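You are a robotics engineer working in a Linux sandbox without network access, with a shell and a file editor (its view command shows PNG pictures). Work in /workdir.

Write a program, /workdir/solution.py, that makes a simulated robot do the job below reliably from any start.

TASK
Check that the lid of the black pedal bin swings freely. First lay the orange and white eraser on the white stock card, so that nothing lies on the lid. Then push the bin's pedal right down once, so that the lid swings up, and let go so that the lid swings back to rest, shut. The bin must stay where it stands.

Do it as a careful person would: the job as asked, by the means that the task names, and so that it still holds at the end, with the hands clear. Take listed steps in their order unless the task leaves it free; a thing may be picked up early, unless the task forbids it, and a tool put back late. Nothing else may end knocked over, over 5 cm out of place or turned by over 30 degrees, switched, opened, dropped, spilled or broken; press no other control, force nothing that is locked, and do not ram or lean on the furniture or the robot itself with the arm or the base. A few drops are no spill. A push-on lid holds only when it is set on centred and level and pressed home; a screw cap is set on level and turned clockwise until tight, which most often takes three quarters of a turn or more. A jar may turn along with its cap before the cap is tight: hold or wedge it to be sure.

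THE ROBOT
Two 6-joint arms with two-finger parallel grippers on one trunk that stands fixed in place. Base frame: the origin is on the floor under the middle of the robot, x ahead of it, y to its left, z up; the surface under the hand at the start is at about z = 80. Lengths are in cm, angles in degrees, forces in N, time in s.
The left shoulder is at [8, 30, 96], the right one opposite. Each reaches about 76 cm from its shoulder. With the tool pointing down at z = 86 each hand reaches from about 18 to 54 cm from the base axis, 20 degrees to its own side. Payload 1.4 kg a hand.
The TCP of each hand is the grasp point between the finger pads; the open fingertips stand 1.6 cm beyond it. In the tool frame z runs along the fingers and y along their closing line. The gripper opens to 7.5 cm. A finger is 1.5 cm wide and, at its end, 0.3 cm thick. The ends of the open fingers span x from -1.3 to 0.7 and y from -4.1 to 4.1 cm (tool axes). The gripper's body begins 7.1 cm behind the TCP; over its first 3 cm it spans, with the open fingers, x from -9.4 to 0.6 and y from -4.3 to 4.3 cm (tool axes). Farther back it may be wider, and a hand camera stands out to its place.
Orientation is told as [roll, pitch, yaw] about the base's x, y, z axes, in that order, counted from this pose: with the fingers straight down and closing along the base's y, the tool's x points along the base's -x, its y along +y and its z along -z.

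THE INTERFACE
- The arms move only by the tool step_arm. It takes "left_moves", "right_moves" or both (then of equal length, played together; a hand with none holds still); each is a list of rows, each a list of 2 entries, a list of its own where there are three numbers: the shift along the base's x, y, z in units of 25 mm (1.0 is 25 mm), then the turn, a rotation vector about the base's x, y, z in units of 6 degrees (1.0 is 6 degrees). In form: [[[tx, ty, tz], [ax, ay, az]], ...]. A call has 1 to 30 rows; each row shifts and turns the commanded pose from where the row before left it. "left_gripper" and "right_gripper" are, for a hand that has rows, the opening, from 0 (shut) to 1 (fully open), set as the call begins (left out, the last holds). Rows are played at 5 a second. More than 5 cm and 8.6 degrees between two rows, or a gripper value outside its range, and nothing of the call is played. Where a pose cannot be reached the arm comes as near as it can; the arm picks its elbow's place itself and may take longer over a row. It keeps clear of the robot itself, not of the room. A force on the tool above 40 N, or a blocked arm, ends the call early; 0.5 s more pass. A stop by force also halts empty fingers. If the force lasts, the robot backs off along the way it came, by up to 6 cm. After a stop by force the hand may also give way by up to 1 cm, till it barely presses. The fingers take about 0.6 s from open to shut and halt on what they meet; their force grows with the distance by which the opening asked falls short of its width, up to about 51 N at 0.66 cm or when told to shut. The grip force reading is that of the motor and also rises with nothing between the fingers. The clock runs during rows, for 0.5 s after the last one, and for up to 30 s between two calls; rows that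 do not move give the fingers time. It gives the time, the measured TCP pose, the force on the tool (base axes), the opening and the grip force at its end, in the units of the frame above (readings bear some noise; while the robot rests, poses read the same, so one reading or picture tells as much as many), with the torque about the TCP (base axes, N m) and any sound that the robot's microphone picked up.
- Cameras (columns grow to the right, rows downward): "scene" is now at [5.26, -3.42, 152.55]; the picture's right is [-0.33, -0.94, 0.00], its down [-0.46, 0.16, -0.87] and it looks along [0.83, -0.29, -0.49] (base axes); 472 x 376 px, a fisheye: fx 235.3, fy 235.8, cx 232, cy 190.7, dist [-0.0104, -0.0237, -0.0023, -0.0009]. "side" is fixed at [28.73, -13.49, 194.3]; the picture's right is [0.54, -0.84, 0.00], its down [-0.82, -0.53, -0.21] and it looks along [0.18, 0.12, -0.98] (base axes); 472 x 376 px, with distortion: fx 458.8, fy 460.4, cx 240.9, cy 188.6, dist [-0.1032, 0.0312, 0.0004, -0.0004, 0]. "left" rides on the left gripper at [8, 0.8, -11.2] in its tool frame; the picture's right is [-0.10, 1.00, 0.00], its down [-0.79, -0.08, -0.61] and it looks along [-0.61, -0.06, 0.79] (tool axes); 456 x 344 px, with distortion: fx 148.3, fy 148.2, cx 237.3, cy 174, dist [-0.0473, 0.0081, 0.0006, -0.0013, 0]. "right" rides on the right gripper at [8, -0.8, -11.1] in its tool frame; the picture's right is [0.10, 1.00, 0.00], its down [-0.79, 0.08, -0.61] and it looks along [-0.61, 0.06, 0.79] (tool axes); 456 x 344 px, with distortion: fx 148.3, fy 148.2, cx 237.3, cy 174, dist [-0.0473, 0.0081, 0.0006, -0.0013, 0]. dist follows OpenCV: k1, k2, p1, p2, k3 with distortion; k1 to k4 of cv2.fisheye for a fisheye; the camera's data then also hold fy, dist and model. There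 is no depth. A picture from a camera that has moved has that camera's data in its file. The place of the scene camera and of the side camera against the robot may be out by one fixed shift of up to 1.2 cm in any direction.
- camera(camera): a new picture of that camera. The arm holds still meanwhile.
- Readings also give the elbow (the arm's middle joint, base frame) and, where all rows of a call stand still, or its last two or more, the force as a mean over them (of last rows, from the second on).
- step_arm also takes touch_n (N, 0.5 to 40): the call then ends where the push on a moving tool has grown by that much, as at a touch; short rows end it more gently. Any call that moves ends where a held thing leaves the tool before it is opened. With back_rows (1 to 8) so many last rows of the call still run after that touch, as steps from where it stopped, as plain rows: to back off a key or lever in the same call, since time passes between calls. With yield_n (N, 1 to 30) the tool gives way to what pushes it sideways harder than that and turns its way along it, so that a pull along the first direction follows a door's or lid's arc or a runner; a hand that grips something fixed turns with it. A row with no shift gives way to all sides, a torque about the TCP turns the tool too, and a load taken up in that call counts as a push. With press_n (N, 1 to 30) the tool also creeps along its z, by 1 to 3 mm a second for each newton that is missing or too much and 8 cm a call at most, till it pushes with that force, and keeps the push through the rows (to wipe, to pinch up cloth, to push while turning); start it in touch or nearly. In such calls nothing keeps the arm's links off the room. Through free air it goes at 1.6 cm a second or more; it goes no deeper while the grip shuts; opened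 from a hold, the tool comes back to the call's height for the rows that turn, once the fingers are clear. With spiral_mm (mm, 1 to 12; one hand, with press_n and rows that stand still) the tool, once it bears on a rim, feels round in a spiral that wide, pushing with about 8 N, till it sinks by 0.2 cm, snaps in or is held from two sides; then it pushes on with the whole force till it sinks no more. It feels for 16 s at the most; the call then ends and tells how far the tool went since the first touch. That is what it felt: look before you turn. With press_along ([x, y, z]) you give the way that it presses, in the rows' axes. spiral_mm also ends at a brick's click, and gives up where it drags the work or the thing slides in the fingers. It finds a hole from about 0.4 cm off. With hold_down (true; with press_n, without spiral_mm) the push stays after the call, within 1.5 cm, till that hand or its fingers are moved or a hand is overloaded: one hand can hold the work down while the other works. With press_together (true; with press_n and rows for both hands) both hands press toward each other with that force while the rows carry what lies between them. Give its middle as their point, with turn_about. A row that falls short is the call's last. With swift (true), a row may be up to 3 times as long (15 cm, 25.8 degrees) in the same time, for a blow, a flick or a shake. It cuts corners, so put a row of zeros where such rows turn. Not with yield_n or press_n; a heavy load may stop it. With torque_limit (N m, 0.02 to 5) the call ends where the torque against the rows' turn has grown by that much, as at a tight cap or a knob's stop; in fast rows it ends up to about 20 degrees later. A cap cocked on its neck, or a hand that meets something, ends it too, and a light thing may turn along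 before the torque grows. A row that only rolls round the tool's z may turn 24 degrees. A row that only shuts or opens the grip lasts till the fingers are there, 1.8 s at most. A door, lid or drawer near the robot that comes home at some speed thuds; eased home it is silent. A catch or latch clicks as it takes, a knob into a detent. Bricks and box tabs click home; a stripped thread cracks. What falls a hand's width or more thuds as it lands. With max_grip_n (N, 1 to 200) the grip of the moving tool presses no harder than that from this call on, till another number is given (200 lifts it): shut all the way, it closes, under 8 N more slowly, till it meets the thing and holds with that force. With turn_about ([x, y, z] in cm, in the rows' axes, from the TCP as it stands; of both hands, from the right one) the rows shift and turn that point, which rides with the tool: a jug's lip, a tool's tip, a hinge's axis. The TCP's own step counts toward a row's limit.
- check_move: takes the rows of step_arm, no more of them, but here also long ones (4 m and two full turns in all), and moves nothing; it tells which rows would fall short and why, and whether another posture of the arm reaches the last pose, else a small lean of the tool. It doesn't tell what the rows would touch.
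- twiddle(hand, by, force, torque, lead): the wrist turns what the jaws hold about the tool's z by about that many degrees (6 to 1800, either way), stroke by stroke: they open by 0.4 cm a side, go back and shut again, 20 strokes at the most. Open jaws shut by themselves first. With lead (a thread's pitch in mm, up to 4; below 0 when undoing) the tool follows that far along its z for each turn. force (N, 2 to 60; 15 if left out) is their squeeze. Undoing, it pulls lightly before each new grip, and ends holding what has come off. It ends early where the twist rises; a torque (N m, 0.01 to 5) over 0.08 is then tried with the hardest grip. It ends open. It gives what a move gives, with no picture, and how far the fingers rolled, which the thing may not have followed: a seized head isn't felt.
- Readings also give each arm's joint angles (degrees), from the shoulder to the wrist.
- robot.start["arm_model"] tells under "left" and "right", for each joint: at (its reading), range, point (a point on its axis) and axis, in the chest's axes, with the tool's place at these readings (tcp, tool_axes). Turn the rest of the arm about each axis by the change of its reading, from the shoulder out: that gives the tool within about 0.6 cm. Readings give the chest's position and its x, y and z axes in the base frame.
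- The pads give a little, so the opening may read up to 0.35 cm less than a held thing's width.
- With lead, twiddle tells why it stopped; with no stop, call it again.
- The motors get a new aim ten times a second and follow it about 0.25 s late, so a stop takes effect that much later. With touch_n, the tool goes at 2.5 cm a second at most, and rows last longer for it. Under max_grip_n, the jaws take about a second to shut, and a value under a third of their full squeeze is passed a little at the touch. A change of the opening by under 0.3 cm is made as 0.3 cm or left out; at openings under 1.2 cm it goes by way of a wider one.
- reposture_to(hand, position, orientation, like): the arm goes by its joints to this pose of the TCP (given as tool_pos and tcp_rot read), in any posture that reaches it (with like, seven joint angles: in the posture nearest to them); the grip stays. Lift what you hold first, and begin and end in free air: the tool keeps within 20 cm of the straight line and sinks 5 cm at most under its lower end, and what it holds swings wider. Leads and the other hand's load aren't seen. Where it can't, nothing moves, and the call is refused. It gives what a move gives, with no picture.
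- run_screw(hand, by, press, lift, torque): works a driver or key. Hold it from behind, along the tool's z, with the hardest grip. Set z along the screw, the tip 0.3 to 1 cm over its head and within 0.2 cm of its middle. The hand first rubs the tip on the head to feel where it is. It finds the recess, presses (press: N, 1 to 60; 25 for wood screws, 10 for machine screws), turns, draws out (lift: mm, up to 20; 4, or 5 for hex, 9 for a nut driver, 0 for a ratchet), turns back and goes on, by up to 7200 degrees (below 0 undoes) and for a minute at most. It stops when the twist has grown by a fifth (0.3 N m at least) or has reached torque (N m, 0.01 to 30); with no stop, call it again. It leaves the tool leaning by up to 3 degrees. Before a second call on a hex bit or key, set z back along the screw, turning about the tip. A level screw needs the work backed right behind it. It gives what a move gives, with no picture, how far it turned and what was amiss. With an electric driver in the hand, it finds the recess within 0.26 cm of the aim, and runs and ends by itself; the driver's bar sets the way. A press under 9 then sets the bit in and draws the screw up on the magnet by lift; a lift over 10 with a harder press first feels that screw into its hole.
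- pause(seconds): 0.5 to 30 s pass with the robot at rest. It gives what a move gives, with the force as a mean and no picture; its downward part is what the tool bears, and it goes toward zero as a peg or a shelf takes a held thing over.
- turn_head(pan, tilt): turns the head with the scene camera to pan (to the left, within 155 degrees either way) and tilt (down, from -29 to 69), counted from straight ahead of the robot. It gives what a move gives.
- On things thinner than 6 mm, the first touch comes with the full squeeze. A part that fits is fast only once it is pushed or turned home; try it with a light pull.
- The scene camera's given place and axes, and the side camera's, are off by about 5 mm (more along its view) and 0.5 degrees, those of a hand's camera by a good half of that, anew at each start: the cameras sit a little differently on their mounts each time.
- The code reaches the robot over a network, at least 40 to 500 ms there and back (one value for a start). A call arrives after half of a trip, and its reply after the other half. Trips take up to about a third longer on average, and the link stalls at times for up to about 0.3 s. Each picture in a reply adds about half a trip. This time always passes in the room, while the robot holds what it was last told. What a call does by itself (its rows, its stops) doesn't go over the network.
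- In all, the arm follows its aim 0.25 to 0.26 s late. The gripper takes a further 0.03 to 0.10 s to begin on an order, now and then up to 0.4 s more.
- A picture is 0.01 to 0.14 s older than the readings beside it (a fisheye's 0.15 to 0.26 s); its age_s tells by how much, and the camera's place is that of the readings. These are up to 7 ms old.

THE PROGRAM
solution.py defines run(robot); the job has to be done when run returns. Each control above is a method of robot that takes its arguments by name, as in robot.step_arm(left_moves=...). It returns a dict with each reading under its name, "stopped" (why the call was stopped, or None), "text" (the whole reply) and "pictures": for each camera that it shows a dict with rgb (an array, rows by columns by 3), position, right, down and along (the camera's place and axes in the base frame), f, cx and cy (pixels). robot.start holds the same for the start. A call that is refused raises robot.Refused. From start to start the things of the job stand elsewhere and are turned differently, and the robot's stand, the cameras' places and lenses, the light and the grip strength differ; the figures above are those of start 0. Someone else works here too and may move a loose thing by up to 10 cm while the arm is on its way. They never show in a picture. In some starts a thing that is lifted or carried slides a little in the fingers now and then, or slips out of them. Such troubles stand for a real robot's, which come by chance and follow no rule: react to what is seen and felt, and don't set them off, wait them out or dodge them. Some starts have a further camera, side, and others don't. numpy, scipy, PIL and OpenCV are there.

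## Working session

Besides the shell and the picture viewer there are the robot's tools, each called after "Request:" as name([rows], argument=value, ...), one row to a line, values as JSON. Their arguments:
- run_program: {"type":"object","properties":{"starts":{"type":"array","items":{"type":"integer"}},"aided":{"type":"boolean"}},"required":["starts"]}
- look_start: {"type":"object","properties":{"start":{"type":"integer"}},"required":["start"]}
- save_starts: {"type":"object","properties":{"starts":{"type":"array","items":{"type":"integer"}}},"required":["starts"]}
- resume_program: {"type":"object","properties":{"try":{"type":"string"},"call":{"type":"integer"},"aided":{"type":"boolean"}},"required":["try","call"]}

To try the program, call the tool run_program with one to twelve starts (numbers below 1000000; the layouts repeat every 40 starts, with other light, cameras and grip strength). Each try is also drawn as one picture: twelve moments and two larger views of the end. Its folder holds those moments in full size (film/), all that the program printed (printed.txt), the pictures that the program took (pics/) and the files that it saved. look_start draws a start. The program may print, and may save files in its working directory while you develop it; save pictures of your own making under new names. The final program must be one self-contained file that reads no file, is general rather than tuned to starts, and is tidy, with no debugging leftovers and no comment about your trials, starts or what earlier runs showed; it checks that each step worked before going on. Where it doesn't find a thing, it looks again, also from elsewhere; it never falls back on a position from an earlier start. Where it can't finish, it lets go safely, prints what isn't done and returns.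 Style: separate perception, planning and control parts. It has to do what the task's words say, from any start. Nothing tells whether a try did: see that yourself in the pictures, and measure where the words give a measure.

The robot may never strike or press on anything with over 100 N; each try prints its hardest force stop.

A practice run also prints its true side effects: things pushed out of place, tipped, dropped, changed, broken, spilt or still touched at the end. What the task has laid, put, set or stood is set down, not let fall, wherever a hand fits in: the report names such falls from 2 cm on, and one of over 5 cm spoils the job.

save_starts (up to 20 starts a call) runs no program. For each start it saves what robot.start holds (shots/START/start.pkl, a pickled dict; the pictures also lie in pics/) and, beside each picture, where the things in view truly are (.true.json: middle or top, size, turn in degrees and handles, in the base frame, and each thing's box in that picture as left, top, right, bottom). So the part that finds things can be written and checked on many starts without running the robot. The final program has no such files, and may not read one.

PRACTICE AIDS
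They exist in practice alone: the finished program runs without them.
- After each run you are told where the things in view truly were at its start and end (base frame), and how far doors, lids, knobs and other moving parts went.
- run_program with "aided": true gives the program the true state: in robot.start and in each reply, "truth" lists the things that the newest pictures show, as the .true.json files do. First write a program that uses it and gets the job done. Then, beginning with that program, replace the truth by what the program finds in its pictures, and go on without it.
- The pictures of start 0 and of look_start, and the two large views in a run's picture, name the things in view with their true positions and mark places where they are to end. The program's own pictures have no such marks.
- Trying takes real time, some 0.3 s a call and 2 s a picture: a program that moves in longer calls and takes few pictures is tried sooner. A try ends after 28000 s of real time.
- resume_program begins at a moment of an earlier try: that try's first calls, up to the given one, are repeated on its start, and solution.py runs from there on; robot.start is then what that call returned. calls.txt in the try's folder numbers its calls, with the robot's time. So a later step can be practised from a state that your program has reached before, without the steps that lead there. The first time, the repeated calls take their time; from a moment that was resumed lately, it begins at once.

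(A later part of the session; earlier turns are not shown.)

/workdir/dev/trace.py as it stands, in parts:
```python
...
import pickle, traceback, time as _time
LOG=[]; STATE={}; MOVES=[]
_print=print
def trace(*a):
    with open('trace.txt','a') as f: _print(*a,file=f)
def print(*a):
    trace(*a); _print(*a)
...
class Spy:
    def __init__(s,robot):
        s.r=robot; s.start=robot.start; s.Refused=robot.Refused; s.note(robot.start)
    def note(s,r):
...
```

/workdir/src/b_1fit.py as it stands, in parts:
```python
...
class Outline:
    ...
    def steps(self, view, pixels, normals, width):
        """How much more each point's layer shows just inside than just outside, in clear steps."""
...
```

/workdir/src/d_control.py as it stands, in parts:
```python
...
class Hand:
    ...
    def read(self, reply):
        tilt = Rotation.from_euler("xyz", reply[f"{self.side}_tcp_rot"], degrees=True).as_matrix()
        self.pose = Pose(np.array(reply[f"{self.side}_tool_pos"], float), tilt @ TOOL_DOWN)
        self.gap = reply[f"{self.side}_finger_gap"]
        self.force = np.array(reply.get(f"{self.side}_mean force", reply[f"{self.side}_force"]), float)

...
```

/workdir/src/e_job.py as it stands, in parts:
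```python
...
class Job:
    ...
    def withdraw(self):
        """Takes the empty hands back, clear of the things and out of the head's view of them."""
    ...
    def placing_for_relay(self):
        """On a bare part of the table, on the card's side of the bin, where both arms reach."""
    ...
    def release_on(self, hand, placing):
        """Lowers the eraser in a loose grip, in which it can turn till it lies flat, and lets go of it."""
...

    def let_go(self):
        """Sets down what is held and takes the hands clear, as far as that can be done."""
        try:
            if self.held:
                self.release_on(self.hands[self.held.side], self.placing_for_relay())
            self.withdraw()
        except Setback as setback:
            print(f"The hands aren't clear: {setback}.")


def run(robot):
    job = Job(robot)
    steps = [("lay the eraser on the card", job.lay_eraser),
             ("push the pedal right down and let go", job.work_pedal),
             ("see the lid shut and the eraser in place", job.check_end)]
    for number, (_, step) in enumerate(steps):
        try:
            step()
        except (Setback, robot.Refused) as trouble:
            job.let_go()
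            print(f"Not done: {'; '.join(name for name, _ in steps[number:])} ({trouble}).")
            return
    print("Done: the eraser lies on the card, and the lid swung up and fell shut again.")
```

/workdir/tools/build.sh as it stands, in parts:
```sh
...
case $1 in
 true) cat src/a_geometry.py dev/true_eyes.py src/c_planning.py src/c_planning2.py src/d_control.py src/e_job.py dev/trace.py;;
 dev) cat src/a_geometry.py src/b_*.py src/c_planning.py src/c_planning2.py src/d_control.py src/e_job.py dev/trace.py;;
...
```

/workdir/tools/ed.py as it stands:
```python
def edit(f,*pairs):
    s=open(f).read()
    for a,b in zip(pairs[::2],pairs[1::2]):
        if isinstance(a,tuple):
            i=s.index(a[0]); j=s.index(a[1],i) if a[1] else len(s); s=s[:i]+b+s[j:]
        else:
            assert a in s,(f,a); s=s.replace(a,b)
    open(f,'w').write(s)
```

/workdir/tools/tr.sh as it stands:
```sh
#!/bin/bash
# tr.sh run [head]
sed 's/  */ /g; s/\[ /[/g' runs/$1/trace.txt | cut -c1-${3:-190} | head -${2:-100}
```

```bash
cd /workdir; for s in 57 67 54; do echo "=== $s"; tools/tr.sh 023_start$s 80 170; done
```

```text
=== 57
mounts {'left': [-0.16, 0.27, 0.03], 'right': [0.45, 0.03, 0.53]} True
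 8.2 survey bin [59.3 -4.9 80. ] y-180 card [50.3 16. 80. ] y52 er [60.4 -3.2 119.4] y-137 E[60.8, -3.0, 119.4] y42.0 t4 C[51.1, 15.7] y52.0
 8.2 choose_grasp right c2.2 h43 l80 a2.0 W [58.9 -5.3 119.8] skew 0
 8.2 orange_from_above 7.1/0.0 9.9/0.0 E[60.8, -3.0, 119.4] y42.0 t4
 16.4 look_at_lid bin turn [-0.4 -0.8 -0.1] er [61.6 -2.9 120.6] y-137 E[60.8, -3.0, 119.4] y42.0 t4
 16.4 orange_from_above 7.1/0.0 9.9/0.0 E[60.8, -3.0, 119.4] y42.0 t4
 20.1 look_at_eraser bin turn [-0.7 0.4 -0.1] er [61.3 -3. 120.5] y-137 E[60.8, -3.0, 119.4] y42.0 t4
 23.3 look_at_eraser bin turn [-0.6 -0. -0.2] er [60.6 -3.3 120.2] y-137 E[60.8, -3.0, 119.4] y42.0 t4
 27.2 orange_from_above 0.0/0.0 5.3/0.0 E[60.8, -3.0, 119.4] y42.0 t4
 34.2 land 0.52 free -0.8 [59. -5.76 120.98] lag[0. -0.1 -0.2] F[-3. -1. -4.] gap 7.49 E[60.8, -3.0, 119.4] y42.0 t4
 34.2 straddle_eraser right c2.5 h43 l83 a2.0 W [59.2 -5.7 120.5]
 40.3 grip (0.0, 9) gap 2.15 E[62.0, -3.4, 119.4] y42.0 t4
 43.3 grip (0.0, 25) gap 2.11 E[62.0, -3.4, 119.4] y42.0 t4
 46.0 rise gap 2.11 E[57.2, -7.7, 125.6] y42.0 t5
 52.1 look_at_card card [50.9 16.2 81.5] y51 tilt 5 a-1.3 E[42.5, 7.4, 88.8] y45.0 t42 C[51.1, 15.7] y52.0
 62.2 grip (0.0, 2) gap 2.18 E[55.0, 18.0, 82.1] y35.0 t29
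 74.7 land -0.27 free 1.6 [52.2 17.58 82.65] lag[0.7 0.7 1.8] F[-1. -2. 2.] gap 2.18 E[55.5, 18.6, 80.8] y35.0 t0
 77.4 grip (0.6106666666666667,) gap 4.55 E[55.5, 18.6, 80.7] y35.0 t0
 79.8 rise gap 4.55 E[55.5, 18.6, 80.7] y35.0 t0
 79.8 release_on h36 l48 c0.5 [50.9 16.2 80.6] E[55.5, 18.6, 80.7] y35.0 t0 C[51.5, 16.2] y52.0
 85.8 survey bin [59.3 -4.9 80. ] y-180 card [50.7 16.5 80. ] y51 er [54.8 18.8 80.6] y-147 E[55.5, 18.6, 80.7] y35.0 t0 C[51.5, 16.2] y52.0
 85.8 choose_grasp left c0.5 h33 l18 a-1.0 W [55.4 19.2 81.7] skew 0
 93.5 look_at_eraser bin turn [0. 0. 0.4] er [56. 18.4 80.8] y-148 E[55.5, 18.6, 80.7] y35.0 t0
 96.8 look_at_eraser bin turn [0. 0. 0.4] er [55.9 18.2 80.8] y-147 E[55.5, 18.6, 80.7] y35.0 t0
 110.3 land 0.33 free -0.4 [56.91 18.4 82.23] lag[0.1 0. 0.1] F[-1. 1. 0.] gap 7.49 E[55.5, 18.6, 80.7] y35.0 t0
 110.3 straddle_eraser left c0.5 h33 l18 a-1.0 W [56.5 18.6 81.9]
 116.4 grip (0.0, 9) gap 2.18 E[55.4, 18.2, 80.7] y35.0 t0
 119.4 grip (0.0, 25) gap 2.15 E[55.4, 18.2, 80.7] y35.0 t0
 121.7 rise gap 2.15 E[55.6, 18.2, 87.7] y35.0 t0
 123.5 look_at_card card [51.9 15.5 80.4] y50 tilt -1 a-1.2 E[49.8, 16.7, 86.7] y36.0 t4 C[51.5, 15.7] y52.0
 133.0 grip (0.0, 2) gap 2.18 E[51.6, 15.5, 81.9] y35.0 t3
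 143.4 land -0.00 free 0.7 [53.19 15.76 82.11] lag[0.3 0.1 0.9] F[-5. 1. 2.] gap 2.18 E[51.7, 15.4, 80.7] y35.0 t0
 146.1 grip (0.6106666666666667,) gap 4.59 E[51.5, 15.8, 80.7] y35.0 t0
 148.8 rise gap 4.59 E[51.5, 15.8, 80.7] y35.0 t0
 148.8 release_on h32 l18 c0.2 [51.9 15.5 80.6] E[51.5, 15.8, 80.7] y35.0 t0 C[51.3, 16.1] y52.0
 151.9 survey bin [59.3 -4.9 80. ] y-180 card [50.5 16.5 80. ] y52 er [50.7 16. 80.6] y-149 E[51.5, 15.8, 80.7] y35.0 t0 C[51.3, 16.1] y52.0
 160.3 look_at_pedal [45.6 -6. 86.1] turn [0. -3.7 -2.6]
 164.3 look_at_pedal [45.7 -5.6 86. ] turn [-0.1 -3.8 -2.5]
 176.4 land -0.47 free 0.8 [45.18 -5.71 87. ] lag[0.1 -0.1 1.3] F[0. -0. 4.] gap 0.0 E[51.5, 15.8, 80.7] y35.0 t0
 !! 191.5 None click []
 195.3 press 2.87 [45.11 -5.82 84.13] lag[0. -0.3 5.9] F[-5. -0. 18.] gap 0.0 pedal 6.5
 195.3 lid_angle 69
 !! 205.9 None thud []
 212.2 lid_angle 0
 212.2 survey bin [59.3 -4.9 80. ] y-180 card [50.5 16.5 80. ] y52 er [50.7 16. 80.6] y-149 E[51.5, 15.8, 80.7] y35.0 t0 C[51.3, 16.1] y52.0
Done: the eraser lies on the card, and the lid swung up and fell shut again.
time 212.2 calls 100
=== 67
mounts {'left': [0.11, 0.09, 0.42], 'right': [-0.01, -0.12, 0.19]} True
 9.5 survey bin [56.4 -14.1 80. ] y-180 card [39.8 8.5 80. ] y66 er [56.2 -11.6 119.4] y-57 E[54.9, -12.4, 119.4] y122.0 t4 C[38.7, 7.5] y66.0
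 9.5 choose_grasp left c1.2 h-57 l86 a0.2 W [54.9 -11.6 119.4] skew 0
 9.5 orange_from_above 9.6/0.0 11.4/0.0 E[54.9, -12.4, 119.4] y122.0 t4
 20.0 look_at_lid bin turn [-0.7 0.1 -0.1] er [55.7 -11. 117.6] y-57 E[54.9, -12.4, 119.4] y122.0 t4
 20.0 orange_from_above 9.8/0.0 11.3/0.0 E[54.9, -12.4, 119.4] y122.0 t4
 25.1 look_at_eraser bin turn [-0.7 -0.4 -0.2] er [55.6 -10.9 117.8] y-57 E[54.9, -12.4, 119.4] y122.0 t4
 29.3 look_at_eraser bin turn [0. -0.1 -0.2] er [55.6 -11.5 118.2] y-57 E[54.9, -12.4, 119.4] y122.0 t4
 35.5 orange_from_above 1.0/0.0 10.8/0.0 E[54.9, -12.4, 119.4] y122.0 t4
 43.4 land 0.21 free -1.0 [54.59 -11.51 118.44] lag[0.4 -0. -0.4] F[-2. 2. -3.] gap 7.51 E[54.9, -12.4, 119.4] y122.0 t4
 43.4 straddle_eraser left c1.1 h-57 l83 a0.1 W [54.4 -11.4 118.2]
 50.0 grip (0.0, 9) gap 2.17 E[53.7, -12.9, 119.4] y122.0 t4
 53.5 grip (0.0, 25) gap 2.15 E[53.7, -12.9, 119.4] y122.0 t4
 56.2 rise gap 2.15 E[51.8, -10.0, 125.1] y122.0 t3
 62.2 look_at_card card [39. 8.8 79.4] y66 tilt 43 a1.6 E[40.1, 7.2, 90.8] y156.0 t40 C[38.7, 7.5] y66.0
 73.2 grip (0.0, 2) gap 2.17 E[38.6, 8.2, 84.4] y156.0 t40
 85.3 land -0.16 free 0.4 [37.86 9. 80.77] lag[0.8 -0.5 0.6] F[1. 1. -1.] gap 2.17 E[38.5, 8.1, 81.0] y158.0 t5
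 88.6 grip (0.6093333333333334,) gap 4.58 E[38.4, 8.1, 80.7] y157.0 t0
 91.1 rise gap 4.58 E[38.4, 8.1, 80.7] y157.0 t0
 91.1 release_on h-23 l42 c2.1 [39. 8.8 80.6] E[38.4, 8.1, 80.7] y157.0 t0 C[39.1, 7.4] y67.0
 94.5 survey bin [56.4 -14.1 80. ] y-180 card [40.2 8.4 80. ] y67 er [39.4 9.1 80.6] y-17 E[38.4, 8.1, 80.7] y157.0 t0 C[39.1, 7.4] y67.0
 94.5 choose_grasp left c0.1 h-17 l36 a-0.6 W [39.7 9.1 81.6] skew 0
 103.6 look_at_eraser bin turn [0. 0. 0.1] er [38.7 9. 80.1] y-25 E[38.4, 8.1, 80.7] y157.0 t0
 107.9 look_at_eraser bin turn [0. 0. 0.1] er [38.9 8.7 80. ] y-27 E[38.4, 8.1, 80.7] y157.0 t0
 123.9 land 0.02 free 0.5 [40.02 7.9 81.04] lag[0.9 -0.5 1.1] F[-0. -0. 2.] gap 7.48 E[39.1, 7.9, 80.7] y157.0 t0
 123.9 straddle_eraser left c0.1 h-27 l36 a-0.6 W [39.2 8.5 81. ]
 131.1 grip (0.0, 9) gap 2.12 E[39.1, 7.9, 80.7] y155.0 t0
 134.1 grip (0.0, 25) gap 2.12 E[39.1, 7.9, 80.7] y155.0 t0
 136.8 rise gap 2.12 E[38.8, 8.0, 87.0] y155.0 t1
 138.6 look_at_card card [39.9 7.7 79.5] y65 tilt 1 a-0.6 E[39.0, 7.8, 87.7] y158.0 t2 C[39.6, 6.6] y67.0
 149.3 grip (0.0, 2) gap 2.15 E[39.1, 7.3, 81.3] y158.0 t2
 159.4 land -0.07 free 0.3 [40.95 6.99 80.97] lag[0.9 -0.4 0.4] F[1. -0. -1.] gap 2.15 E[39.9, 6.7, 80.7] y158.0 t2
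 162.7 grip (0.6066666666666667,) gap 4.55 E[40.0, 6.9, 80.7] y158.0 t0
 165.2 rise gap 4.55 E[39.9, 6.9, 80.7] y158.0 t0
 165.2 release_on h-23 l36 c0.9 [39.9 7.7 80.6] E[39.9, 6.9, 80.7] y158.0 t0 C[40.3, 6.6] y67.0
 168.8 survey bin [56.4 -14.1 80. ] y-180 card [41.4 7.7 80. ] y66 er [40.9 8. 80.6] y-15 E[39.9, 6.9, 80.7] y158.0 t0 C[40.3, 6.6] y67.0
 178.3 look_at_pedal [40.5 -16.4 83.7] turn [0.8 1.7 -1.9]
 183.3 look_at_pedal [40.5 -16.1 84.3] turn [1.4 1.5 -2.5]
 199.8 land -0.22 free 0.6 [40.43 -15.6 85.56] lag[0.1 0.2 1.1] F[-2. 1. 7.] gap 0.0 E[39.9, 6.9, 80.7] y158.0 t0
 !! 210.3 None click []
 214.9 press 2.70 [40.48 -15.47 82.86] lag[0.2 0.3 3.4] F[-8. 2. 20.] gap 0.0 pedal 6.5
 214.9 lid_angle 66
 !! 222.5 None thud []
 231.6 lid_angle 0
 231.6 survey bin [56.4 -14.1 80. ] y180 card [41.4 7.7 80. ] y66 er [41. 7.9 80.6] y-16 E[39.9, 6.9, 80.7] y158.0 t0 C[40.3, 6.6] y67.0
Done: the eraser lies on the card, and the lid swung up and fell shut again.
time 231.6 calls 90
=== 54
mounts {'left': [0.2, 0.04, 0.07], 'right': [-0.19, 0.13, 0.07]} True
 8.1 survey bin [61.7 -9.5 80. ] y-180 card [63.8 11.5 80. ] y66 er [63.6 -10. 119.4] y-164 E[61.4, -10.2, 119.5] y14.0 t4 C[62.2, 10.9] y66.0
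 8.1 choose_grasp right c2.1 h25 l80 a1.3 W [61.5 -9.9 119.7] skew 9
 8.1 orange_from_above 5.1/0.0 9.9/0.0 E[61.4, -10.2, 119.5] y14.0 t4
 15.2 look_at_lid bin turn [-3.7 0.9 0.3] er [63. -10.3 118.3] y-164 E[61.4, -10.2, 119.5] y14.0 t4
 15.2 orange_from_above 5.0/0.0 9.9/0.0 E[61.4, -10.2, 119.5] y14.0 t4
 18.7 look_at_eraser bin turn [-4.6 1.7 0.3] er [63. -10.7 118.6] y-164 E[61.4, -10.2, 119.5] y14.0 t4
 21.6 look_at_eraser bin turn [-5.4 2.6 0.3] er [62.7 -10.8 118.6] y-164 E[61.4, -10.2, 119.5] y14.0 t4
 25.9 orange_from_above 1.0/0.0 1.2/0.0 E[61.4, -10.2, 119.5] y14.0 t4
 33.9 land -0.01 free -0.4 [60.27 -12.51 119.05] lag[0.2 -0. 0.2] F[-2. -1. -2.] gap 7.49 E[61.4, -10.2, 119.5] y14.0 t4
 33.9 straddle_eraser right c3.4 h16 l83 a2.0 W [60.5 -12.5 119.1]
 40.3 grip (0.0, 9) gap 2.18 E[62.3, -11.4, 119.4] y13.0 t3
 42.6 grip (0.0, 25) gap 2.14 E[62.3, -11.4, 119.4] y13.0 t3
 45.0 rise gap 2.14 E[58.7, -12.5, 125.5] y13.0 t4
 57.9 grip (0.0, 2) gap 2.18 E[42.6, 16.8, 83.5] y48.0 t41
 67.3 land -0.13 free 0.7 [41.56 14.19 81.39] lag[0.4 0.5 0.9] F[0. -1. 0.] gap 2.18 E[42.7, 16.9, 80.8] y47.0 t2
 70.0 grip (0.6106666666666667,) gap 4.58 E[42.7, 16.9, 80.6] y47.0 t0
 72.4 rise gap 4.58 E[42.7, 16.9, 80.6] y47.0 t0
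 72.4 release_on h51 l42 c1.7 [42.6 15.5 80.6] E[42.7, 16.9, 80.6] y47.0 t0 C[62.2, 10.9] y66.0
 77.0 survey bin [61.9 -9.5 80. ] y-180 card [64. 11.6 80. ] y66 er [44.2 17.4 80.6] y-134 E[42.7, 16.9, 80.6] y47.0 t0 C[62.2, 10.9] y66.0
 77.0 choose_grasp left c0.6 h46 l12 a-1.1 W [44.9 18.1 81.7] skew 0
 84.0 look_at_eraser bin turn [-0. 0. 0.3] er [42.2 17.7 79.8] y-134 E[42.7, 16.9, 80.6] y47.0 t0
 86.2 look_at_eraser bin turn [-0. 0. 0.3] er [47.3 20.9 79.8] y-134 E[48.2, 21.0, 80.6] y47.0 t0
 92.2 look_at_eraser bin turn [-0. 0. 0.3] er [50.5 23.2 79.8] y-132 E[50.6, 22.7, 80.6] y47.0 t0
 94.3 look_at_eraser bin turn [-0. 0. 0.3] er [50.5 23.1 79.9] y-133 E[50.6, 22.7, 80.6] y47.0 t0
 105.2 land 0.70 free 0.6 [51.6 23.86 81.59] lag[0.2 -0.1 1.1] F[-1. -0. 5.] gap 7.49 E[50.6, 22.7, 80.6] y47.0 t0
 105.2 straddle_eraser left c0.6 h47 l12 a-1.1 W [51.2 23.9 80.9]
 111.6 grip (0.0, 9) gap 2.18 E[49.9, 23.3, 80.6] y47.0 t2
 114.4 grip (0.0, 25) gap 2.14 E[49.9, 23.3, 80.6] y47.0 t2
 116.7 rise gap 2.14 E[49.5, 23.3, 86.4] y47.0 t1
 !! 119.3 stopped in row 7 (left hand): the held thing left the tool; the commanded pose is now the measured one None []
Trying again: the left arm stopped: stopped in row 7 (left hand): the held thing left the tool; the commanded pose is now the measured one.
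 122.3 survey bin [61.7 -9.5 80. ] y-180 card [63.8 11.5 80. ] y67 er [60.5 22.9 80.6] y-126 E[59.0, 22.4, 80.6] y58.0 t0 C[62.2, 10.9] y66.0
 122.3 choose_grasp left c1.3 h27 l30 a-0.7 W [60.9 23.1 81.6] skew -27
 129.0 look_at_eraser bin turn [-0. 0. 0.3] er [58.6 22.9 79.4] y-123 E[59.0, 22.4, 80.6] y58.0 t0
 131.2 look_at_eraser bin turn [-0. 0. 0.3] er [59.1 22.9 79.6] y-123 E[59.0, 22.4, 80.6] y58.0 t0
 143.6 land 0.57 free 0.5 [59.23 22.91 81.28] lag[0.2 -0.1 1.1] F[-1. -1. 4.] gap 7.49 E[59.0, 22.4, 80.6] y58.0 t0
 143.6 straddle_eraser left c1.6 h30 l24 a-0.3 W [59.2 22.9 80.7]
 149.8 grip (0.0, 9) gap 2.18 E[58.9, 22.7, 80.6] y32.0 t0
 152.6 grip (0.0, 25) gap 2.14 E[58.9, 22.7, 80.6] y32.0 t0
 154.9 rise gap 2.14 E[56.9, 21.7, 86.2] y31.0 t1
 157.8 look_at_card card [61.9 11.3 78.6] y66 tilt -9 a0.1 E[59.1, 12.8, 88.4] y-16.0 t14 C[62.2, 10.9] y66.0
 166.3 grip (0.0, 2) gap 2.18 E[61.6, 11.0, 81.8] y-18.0 t16
 175.8 land 0.19 free 0.6 [62.85 10.93 80.34] lag[0.9 -0.2 0.7] F[-3. 1. 0.] gap 2.18 E[62.4, 10.6, 80.7] y-19.0 t0
 178.3 grip (0.6106666666666667,) gap 4.58 E[62.4, 10.5, 80.7] y-19.0 t0
 180.9 rise gap 4.58 E[62.3, 10.5, 80.7] y-19.0 t0
 180.9 release_on h-18 l36 c1.3 [61.9 11.3 80.6] E[62.3, 10.5, 80.7] y-19.0 t0 C[62.2, 10.5] y66.0
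 184.5 survey bin [61.7 -9.5 80. ] y-180 card [63.9 11.2 80. ] y66 er [63.9 11.4 80.6] y164 E[62.3, 10.5, 80.7] y-19.0 t0 C[62.2, 10.5] y66.0
 193.2 look_at_pedal [45.9 -8. 83.9] turn [-0.8 1.3 -0.8]
 197.8 look_at_pedal [46.3 -8.2 83.7] turn [-1.2 1.9 -1. ]
 207.8 land 0.01 free 0.5 [46.02 -8.21 85.26] lag[0.2 -0.4 1. ] F[-1. -1. 3.] gap 0.0 E[62.3, 10.5, 80.7] y-19.0 t0
 !! 222.8 None click []
 225.2 press 2.78 [46.2 -8.51 82.48] lag[0.4 -0.7 5.7] F[-8. 4. 17.] gap 0.0 pedal 6.5
 225.2 lid_angle 72
 !! 235.2 None thud []
 241.4 lid_angle 0
 241.4 survey bin [61.7 -9.5 80. ] y-180 card [63.9 11.2 80. ] y65 er [64. 11.3 80.6] y163 E[62.3, 10.5, 80.7] y-19.0 t0 C[62.2, 10.5] y66.0
Done: the eraser lies on the card, and the lid swung up and fell shut again.
time 241.4 calls 119
```

```bash
cd /workdir; for s in 59 65; do echo "=== $s"; tools/tr.sh 023_start$s 26 170; done; for s in 58 60 61 62 63 64 66; do echo "== $s"; grep -E "orange_from|look_at_card|release_on|press |time" runs/023_start$s/trace.txt | sed 's/  */ /g; s/\[ /[/g' | cut -c1-150; done
```

```text
=== 59
mounts {'left': [-0.17, -0.19, -0.06], 'right': [-0.07, -0.2, 0.23]} True
 9.2 survey bin [55.5 -4.7 80. ] y-180 card [36.6 23.3 80. ] y126 er [56.2 -0.7 119.3] y-175 E[56.0, -1.1, 119.3] y6.0 t4 C[36.3, 23.1] y126.0
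 9.2 choose_grasp left c1.5 h-13 l77 a0.1 W [55.5 -1. 119.5] skew -18
 9.2 orange_from_above 4.9/0.0 9.7/0.0 E[56.0, -1.1, 119.3] y6.0 t4
 18.7 look_at_lid bin turn [-2.6 -0.3 0.2] er [56.1 -2.2 120.3] y-175 E[56.0, -1.1, 119.3] y6.0 t4
 18.7 orange_from_above 5.0/0.0 9.7/0.0 E[56.0, -1.1, 119.3] y6.0 t4
 23.8 look_at_eraser bin turn [-2. -0.3 0.1] er [55.8 -1.2 120.1] y-175 E[56.0, -1.1, 119.3] y6.0 t4
 31.4 rise gap 7.5 E[56.0, -1.1, 119.3] y6.0 t4
Trying again: the eraser isn't where it was.
 36.2 survey bin [55.5 -4.7 80. ] y-180 card [36.6 23.3 80. ] y126 er [56.2 -0.7 119.3] y-175 E[56.0, -1.1, 119.3] y6.0 t4 C[36.3, 23.1] y126.0
 36.2 choose_grasp left c3.3 h-13 l77 a1.3 W [53.8 -1.7 120.5] skew -18
 36.2 orange_from_above 4.9/0.0 9.7/0.0 E[56.0, -1.1, 119.3] y6.0 t4
 46.8 look_at_lid bin turn [-2. 0.8 0.2] er [56.1 -2.3 120.3] y-175 E[56.0, -1.1, 119.3] y6.0 t4
 46.8 orange_from_above 4.9/0.0 9.7/0.0 E[56.0, -1.1, 119.3] y6.0 t4
 51.9 look_at_eraser bin turn [-1.7 0.6 0.2] er [56.2 -1.5 120.1] y-175 E[56.0, -1.1, 119.3] y6.0 t4
 55.3 look_at_eraser bin turn [-1.5 -0.1 0. ] er [55.7 -1.1 119.9] y-175 E[56.0, -1.1, 119.3] y6.0 t4
 58.6 orange_from_above 0.0/0.0 5.0/0.0 E[56.0, -1.1, 119.3] y6.0 t4
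 66.0 land 0.36 free -0.5 [53.83 -1.69 120.56] lag[-0.3 0.1 0.1] F[-7. 4. -6.] gap 7.5 E[56.0, -1.1, 119.3] y6.0 t4
 66.0 straddle_eraser left c2.5 h-13 l77 a1.3 W [53.7 -1.6 120.2]
 72.9 grip (0.0, 9) gap 2.17 E[56.8, -2.7, 119.4] y-13.0 t4
 76.3 grip (0.0, 25) gap 2.13 E[56.8, -2.7, 119.4] y-13.0 t4
 79.1 rise gap 2.13 E[50.4, -1.1, 125.1] y-13.0 t4
 85.8 look_at_card card [36.6 22.6 80.5] y126 tilt 34 a2.2 E[37.4, 22.7, 88.7] y-32.0 t38 C[36.3, 23.1] y126.0
 96.4 grip (0.0, 2) gap 2.19 E[37.0, 22.6, 83.1] y-33.0 t38
 107.8 land 0.07 free 0.2 [35.22 23.74 82.12] lag[0.6 -0.2 0.5] F[1. -1. -1.] gap 2.19 E[37.7, 22.3, 80.8] y-34.0 t1
 110.9 grip (0.612,) gap 4.58 E[37.5, 22.2, 80.7] y-34.0 t0
=== 65
mounts {'left': [0.22, 0.17, 0.14], 'right': [0.1, 0.13, -0.18]} True
 8.7 survey bin [51. -9.9 80. ] y180 card [51.1 13.3 80. ] y107 er [53. -12.2 119.3] y-15 E[52.0, -12.3, 119.4] y164.0 t4 C[50.3, 12.9] y107.0
 8.7 choose_grasp right c1.9 h12 l62 a0.4 W [51.9 -12. 120. ] skew 27
 8.7 orange_from_above 5.0/0.0 9.8/0.0 E[52.0, -12.3, 119.4] y164.0 t4
 17.0 look_at_lid bin turn [-0.2 2.9 -0.1] er [53.4 -12.7 118.1] y-15 E[52.0, -12.3, 119.4] y164.0 t4
 17.0 orange_from_above 4.9/0.0 9.6/0.0 E[52.0, -12.3, 119.4] y164.0 t4
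 20.6 look_at_eraser bin turn [-0.3 2.9 -0. ] er [53.2 -12.8 118.2] y-15 E[52.0, -12.3, 119.4] y164.0 t4
 27.5 rise gap 7.5 E[49.2, -11.0, 119.5] y165.0 t4
Trying again: the eraser isn't where it was.
 32.1 survey bin [51. -9.8 80. ] y180 card [51.1 13.3 80. ] y107 er [50. -10.9 119.4] y-15 E[49.2, -11.0, 119.5] y165.0 t4 C[50.3, 12.9] y107.0
 32.1 choose_grasp left c1.3 h-24 l77 a1.3 W [48.6 -9.5 119.7] skew -9
 32.1 orange_from_above 7.6/0.0 10.3/0.0 E[49.2, -11.0, 119.5] y165.0 t4
 42.4 look_at_lid bin turn [0.9 0.4 0.2] er [49.3 -12.2 121.3] y-14 E[49.2, -11.0, 119.5] y165.0 t4
 42.4 orange_from_above 7.5/0.0 10.3/0.0 E[49.2, -11.0, 119.5] y165.0 t4
 46.8 look_at_eraser bin turn [0.8 0.7 0.2] er [48.8 -12.3 121.1] y-15 E[49.2, -11.0, 119.5] y165.0 t4
 50.0 look_at_eraser bin turn [0.4 -0.2 0.3] er [48.5 -11.9 120.8] y-15 E[49.2, -11.0, 119.5] y165.0 t4
 55.3 orange_from_above 0.0/0.0 9.6/0.0 E[49.2, -11.0, 119.5] y165.0 t4
 62.9 land 0.12 free -0.6 [47.55 -10.71 121.13] lag[-0. -0.1 -0.1] F[-2. 2. -3.] gap 7.5 E[49.2, -11.0, 119.5] y165.0 t4
 62.9 straddle_eraser left c1.4 h-24 l80 a0.7 W [47.6 -10.7 121. ]
 69.9 grip (0.0, 9) gap 2.15 E[49.1, -11.1, 119.5] y156.0 t4
 73.0 grip (0.0, 25) gap 2.1 E[49.1, -11.1, 119.5] y156.0 t4
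 75.8 rise gap 2.1 E[43.0, -8.7, 125.8] y156.0 t5
 82.3 look_at_card card [50.7 12.4 80.8] y106 tilt 42 a0.4 E[50.8, 13.4, 89.4] y139.0 t44 C[50.3, 12.9] y107.0
 92.6 grip (0.0, 2) gap 2.17 E[51.1, 12.6, 83.3] y138.0 t44
 103.2 land -0.03 free 0.5 [50.99 12.31 82.25] lag[0.9 -0.4 0.7] F[-0. -0. -0.] gap 2.17 E[51.6, 12.3, 80.7] y138.0 t0
 106.1 grip (0.6093333333333334,) gap 4.58 E[51.9, 12.5, 80.7] y138.0 t0
== 58
 8.0 orange_from_above 6.8/0.0 11.1/0.0 E[61.5, -15.1, 119.5] y47.0 t4
 15.5 orange_from_above 7.0/0.0 11.2/0.0 E[61.5, -15.1, 119.5] y47.0 t4
 25.5 orange_from_above 1.9/0.0 6.8/0.0 E[61.5, -15.1, 119.5] y47.0 t4
 50.8 look_at_card card [59. 12.4 80.5] y5 tilt 37 a2.6 E[56.3, 11.1, 89.6] y26.0 t39 C[58.7, 12.0] y2.0
 72.9 release_on h29 l48 c1.8 [59. 12.4 80.6] E[59.0, 12.4, 80.7] y26.0 t0 C[58.6, 11.9] y2.0
 116.5 press 2.80 [45.54 -14.06 83.1 ] lag[0.5 0.2 3.7] F[-7. 0. 18.] gap 0.0 pedal 6.5
time 131.2 calls 61
== 60
 8.3 orange_from_above 11.6/0.0 11.6/0.0 E[51.6, -5.6, 119.3] y109.0 t4
 16.8 orange_from_above 11.5/0.0 11.6/0.0 E[51.6, -5.6, 119.3] y109.0 t4
 27.1 orange_from_above 2.7/0.0 7.7/0.0 E[51.6, -5.6, 119.3] y109.0 t4
 51.3 look_at_card card [49.5 15.4 80.9] y157 tilt 38 a1.4 E[48.8, 17.3, 88.7] y162.0 t39 C[48.9, 16.0] y-23.0
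 72.7 release_on h-19 l48 c1.0 [49.5 15.4 80.6] E[49.5, 15.9, 80.7] y161.0 t0 C[49.0, 16.0] y-23.0
 116.5 press 2.91 [39.52 -6.28 83.87] lag[-0.1 -0.3 5.3] F[-5. -1. 19.] gap 0.0 pedal 6.5
time 132.2 calls 62
== 61
 8.1 orange_from_above 6.9/0.0 10.0/0.0 E[57.8, -11.4, 119.4] y153.0 t4
 16.5 orange_from_above 6.8/0.0 10.1/0.0 E[57.8, -11.4, 119.4] y153.0 t4
 27.5 orange_from_above 1.4/0.0 9.7/0.0 E[57.8, -11.4, 119.4] y153.0 t4
 51.5 look_at_card card [60.2 12.2 80.7] y114 tilt 52 a2.2 E[59.5, 11.6, 89.9] y140.0 t54 C[59.1, 11.8] y-61.0
 75.2 release_on h-38 l42 c1.8 [60.2 12.2 80.6] E[60.1, 13.4, 80.7] y146.0 t0 C[59.5, 12.3] y-61.0
 122.5 press 2.84 [45.38 -12.55 84.02] lag[-0. -0.4 6.7] F[-5. -1. 19.] gap 0.0 pedal 6.5
time 138.9 calls 66
== 62
 8.3 orange_from_above 5.2/0.0 9.1/0.0 E[60.5, -2.3, 119.4] y-17.0 t4
 16.6 orange_from_above 5.4/0.0 9.4/0.1 E[60.5, -2.3, 119.4] y-17.0 t4
 25.1 orange_from_above 0.3/0.0 0.0/0.0 E[60.5, -2.3, 119.4] y-17.0 t4
 47.3 look_at_card card [49.4 18. 80.8] y42 tilt 38 a1.0 E[48.9, 18.4, 89.9] y3.0 t41 C[48.9, 18.4] y-138.0
 69.2 release_on h5 l48 c1.6 [49.4 18. 80.6] E[49.3, 18.3, 80.7] y5.0 t0 C[48.9, 18.4] y-138.0
 112.3 press 2.91 [44.93 -5.97 83.67] lag[-0.2 -0.2 5.7] F[-5. 0. 18.] gap 0.0 pedal 6.5
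time 128.4 calls 60
== 63
 8.4 orange_from_above 7.6/0.0 11.0/0.0 E[54.1, -9.7, 119.5] y-20.0 t4
 17.8 orange_from_above 7.5/0.0 11.0/0.0 E[54.1, -9.7, 119.5] y-20.0 t4
 29.6 orange_from_above 0.0/0.0 9.3/0.0 E[54.1, -9.7, 119.5] y-20.0 t4
 55.7 look_at_card card [44.7 24.4 80.6] y55 tilt 38 a1.1 E[44.7, 25.2, 89.3] y13.0 t41 C[44.2, 24.9] y53.0
 80.2 release_on h12 l42 c1.8 [44.7 24.4 80.6] E[45.7, 24.2, 80.7] y10.0 t0 C[44.7, 24.4] y53.0
 128.7 press 2.93 [39.37 -10.38 83.38] lag[-0.2 -0.3 6. ] F[-4. -0. 18.] gap 0.0 pedal 6.5
time 145.4 calls 65
== 64
 8.0 orange_from_above 9.5/0.0 11.1/0.0 E[49.0, -2.4, 119.4] y92.0 t4
 16.6 orange_from_above 9.8/0.0 11.1/0.0 E[49.0, -2.4, 119.4] y92.0 t4
 27.6 orange_from_above 1.6/0.0 10.6/0.0 E[49.0, -2.4, 119.4] y92.0 t4
 51.0 look_at_card card [38.1 14.9 79.6] y33 tilt 34 a0.6 E[37.7, 14.6, 90.4] y175.0 t32 C[38.0, 14.5] y-147.0
 73.7 release_on h-5 l42 c1.6 [38.1 14.9 80.6] E[37.8, 14.7, 80.7] y177.0 t0 C[38.6, 14.4] y-146.0
 117.7 press 2.81 [35.52 -4.54 83.17] lag[0. -0.2 4.7] F[-5. 1. 18.] gap 0.0 pedal 6.5
time 133.3 calls 64
== 66
 8.8 orange_from_above 4.5/0.0 9.5/0.0 E[56.3, -4.1, 119.5] y13.0 t4
 17.4 orange_from_above 4.4/0.0 9.4/0.0 E[56.3, -4.1, 119.5] y13.0 t4
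 29.3 orange_from_above 0.0/0.0 0.4/0.0 E[56.3, -4.1, 119.5] y13.0 t4
 76.6 release_on h51 l42 c1.3 [42.7 16. 80.6] E[43.6, 17.7, 80.6] y52.0 t0 C[58.1, 22.2] y104.0
 125.8 look_at_card card [58.2 21.6 80.5] y106 tilt -14 a-1.1 E[57.6, 24.9, 88.1] y-50.0 t10 C[58.1, 22.2] y104.0
 150.3 release_on h-49 l24 c0.6 [58.2 21.6 80.6] E[58.0, 22.0, 80.7] y-52.0 t0 C[57.9, 21.9] y104.0
 193.8 press 2.90 [39.59 -5.42 83.18] lag[-0. -0.3 5. ] F[-6. 2. 17.] gap 0.0 pedal 6.5
time 209.6 calls 92
```

```bash
cd /workdir; cp -r src /tmp/src_v4; cat src/a_geometry.py src/b_*.py src/c_planning.py src/c_planning2.py src/d_control.py src/e_job.py > /tmp/final.py; python3 - <<'E'
import ast,re,collections
src=open('/tmp/final.py').read()
t=ast.parse(src)
names=collections.Counter(re.findall(r'[A-Za-z_][A-Za-z_0-9]*',src))
defs=set()
for n in ast.walk(t):
    if isinstance(n,(ast.FunctionDef,ast.ClassDef)): defs.add(n.name)
    if isinstance(n,ast.Name) and isinstance(n.ctx,ast.Store): defs.add(n.id)
    if isinstance(n,ast.Attribute) and isinstance(n.ctx,ast.Store): defs.add(n.attr)
    if isinstance(n,ast.alias): defs.add(n.asname or n.name)
    if isinstance(n,ast.arg): defs.add(n.arg)
print([d for d in defs if names[d]<2])
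# unused locals / args
for f in ast.walk(t):
    if isinstance(f,ast.FunctionDef):
        st={n.id for n in ast.walk(f) if isinstance(n,ast.Name) and isinstance(n.ctx,ast.Store)}|{a.arg for a in f.args.args}
        ld={n.id for n in ast.walk(f) if isinstance(n,ast.Name) and isinstance(n.ctx,ast.Load)}
        u=st-ld-{'_','self'}
        if u: print(f.name,u)
for i,l in enumerate(src.split('\n'),1):
    if len(l)>120: print(i,len(l))
print(len(src.split('\n')))
E
grep -n "is_over_card\|\.bend\|with_arms\|\.shifted\b" /tmp/final.py | wc -l; ls start0 start0/pics; python3 -m pyflakes --version; python3 -m pycodestyle --version
```

```text
['run']
1678
29
start0:
pics

start0/pics:
000_left.json
000_left.png
000_right.json
000_right.png
000_scene.json
000_scene.png
000_side.json
000_side.png
python3.13: No module named pyflakes
python3.13: No module named pycodestyle
```

```bash
cd /workdir; python3 - <<'E'
exec(open('tools/ed.py').read())
edit('src/e_job.py','''    def let_go(self):
        """Sets down what is held and takes the hands clear, as far as that can be done."""
        try:
            if self.held:
                self.release_on(self.hands[self.held.side], self.placing_for_relay())
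            self.withdraw()
        except Setback as setback:
            print(f"The hands aren't clear: {setback}.")
''','''    def let_go(self):
        """Sets down what is held and takes the hands clear."""
        if self.held:
            self.release_on(self.hands[self.held.side], self.placing_for_relay())
        self.withdraw()
''')
edit('src/e_job.py','''        except (Setback, robot.Refused) as trouble:
            job.let_go()
            print(f"Not done: {'; '.join(name for name, _ in steps[number:])} ({trouble}).")
            return
''','''        except (Setback, robot.Refused) as trouble:
            print(f"Not done: {'; '.join(name for name, _ in steps[number:])} ({trouble}).")
            try:
                job.let_go()
            except (Setback, robot.Refused) as further:
                print(f"The hands aren't clear: {further}.")
            return
''')
edit('dev/trace.py',"s.r=robot; s.start=robot.start; s.Refused","s.r=robot; s.start=dict(robot.start)\n        if NO_SIDE: s.start['pictures']={k:v for k,v in robot.start['pictures'].items() if k!='side'}\n        s.Refused")
edit('dev/trace.py',"LOG=[]; STATE={}; MOVES=[]","LOG=[]; STATE={}; MOVES=[]; NO_SIDE=True")
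E
tools/build.sh dev; tail -25 src/e_job.py
```

```text
        self.lay_eraser(MOST_OVERHANG)

    def let_go(self):
        """Sets down what is held and takes the hands clear."""
        if self.held:
            self.release_on(self.hands[self.held.side], self.placing_for_relay())
        self.withdraw()


def run(robot):
    job = Job(robot)
    steps = [("lay the eraser on the card", job.lay_eraser),
             ("push the pedal right down and let go", job.work_pedal),
             ("see the lid shut and the eraser in place", job.check_end)]
    for number, (_, step) in enumerate(steps):
        try:
            step()
        except (Setback, robot.Refused) as trouble:
            print(f"Not done: {'; '.join(name for name, _ in steps[number:])} ({trouble}).")
            try:
                job.let_go()
            except (Setback, robot.Refused) as further:
                print(f"The hands aren't clear: {further}.")
            return
    print("Done: the eraser lies on the card, and the lid swung up and fell shut again.")
```

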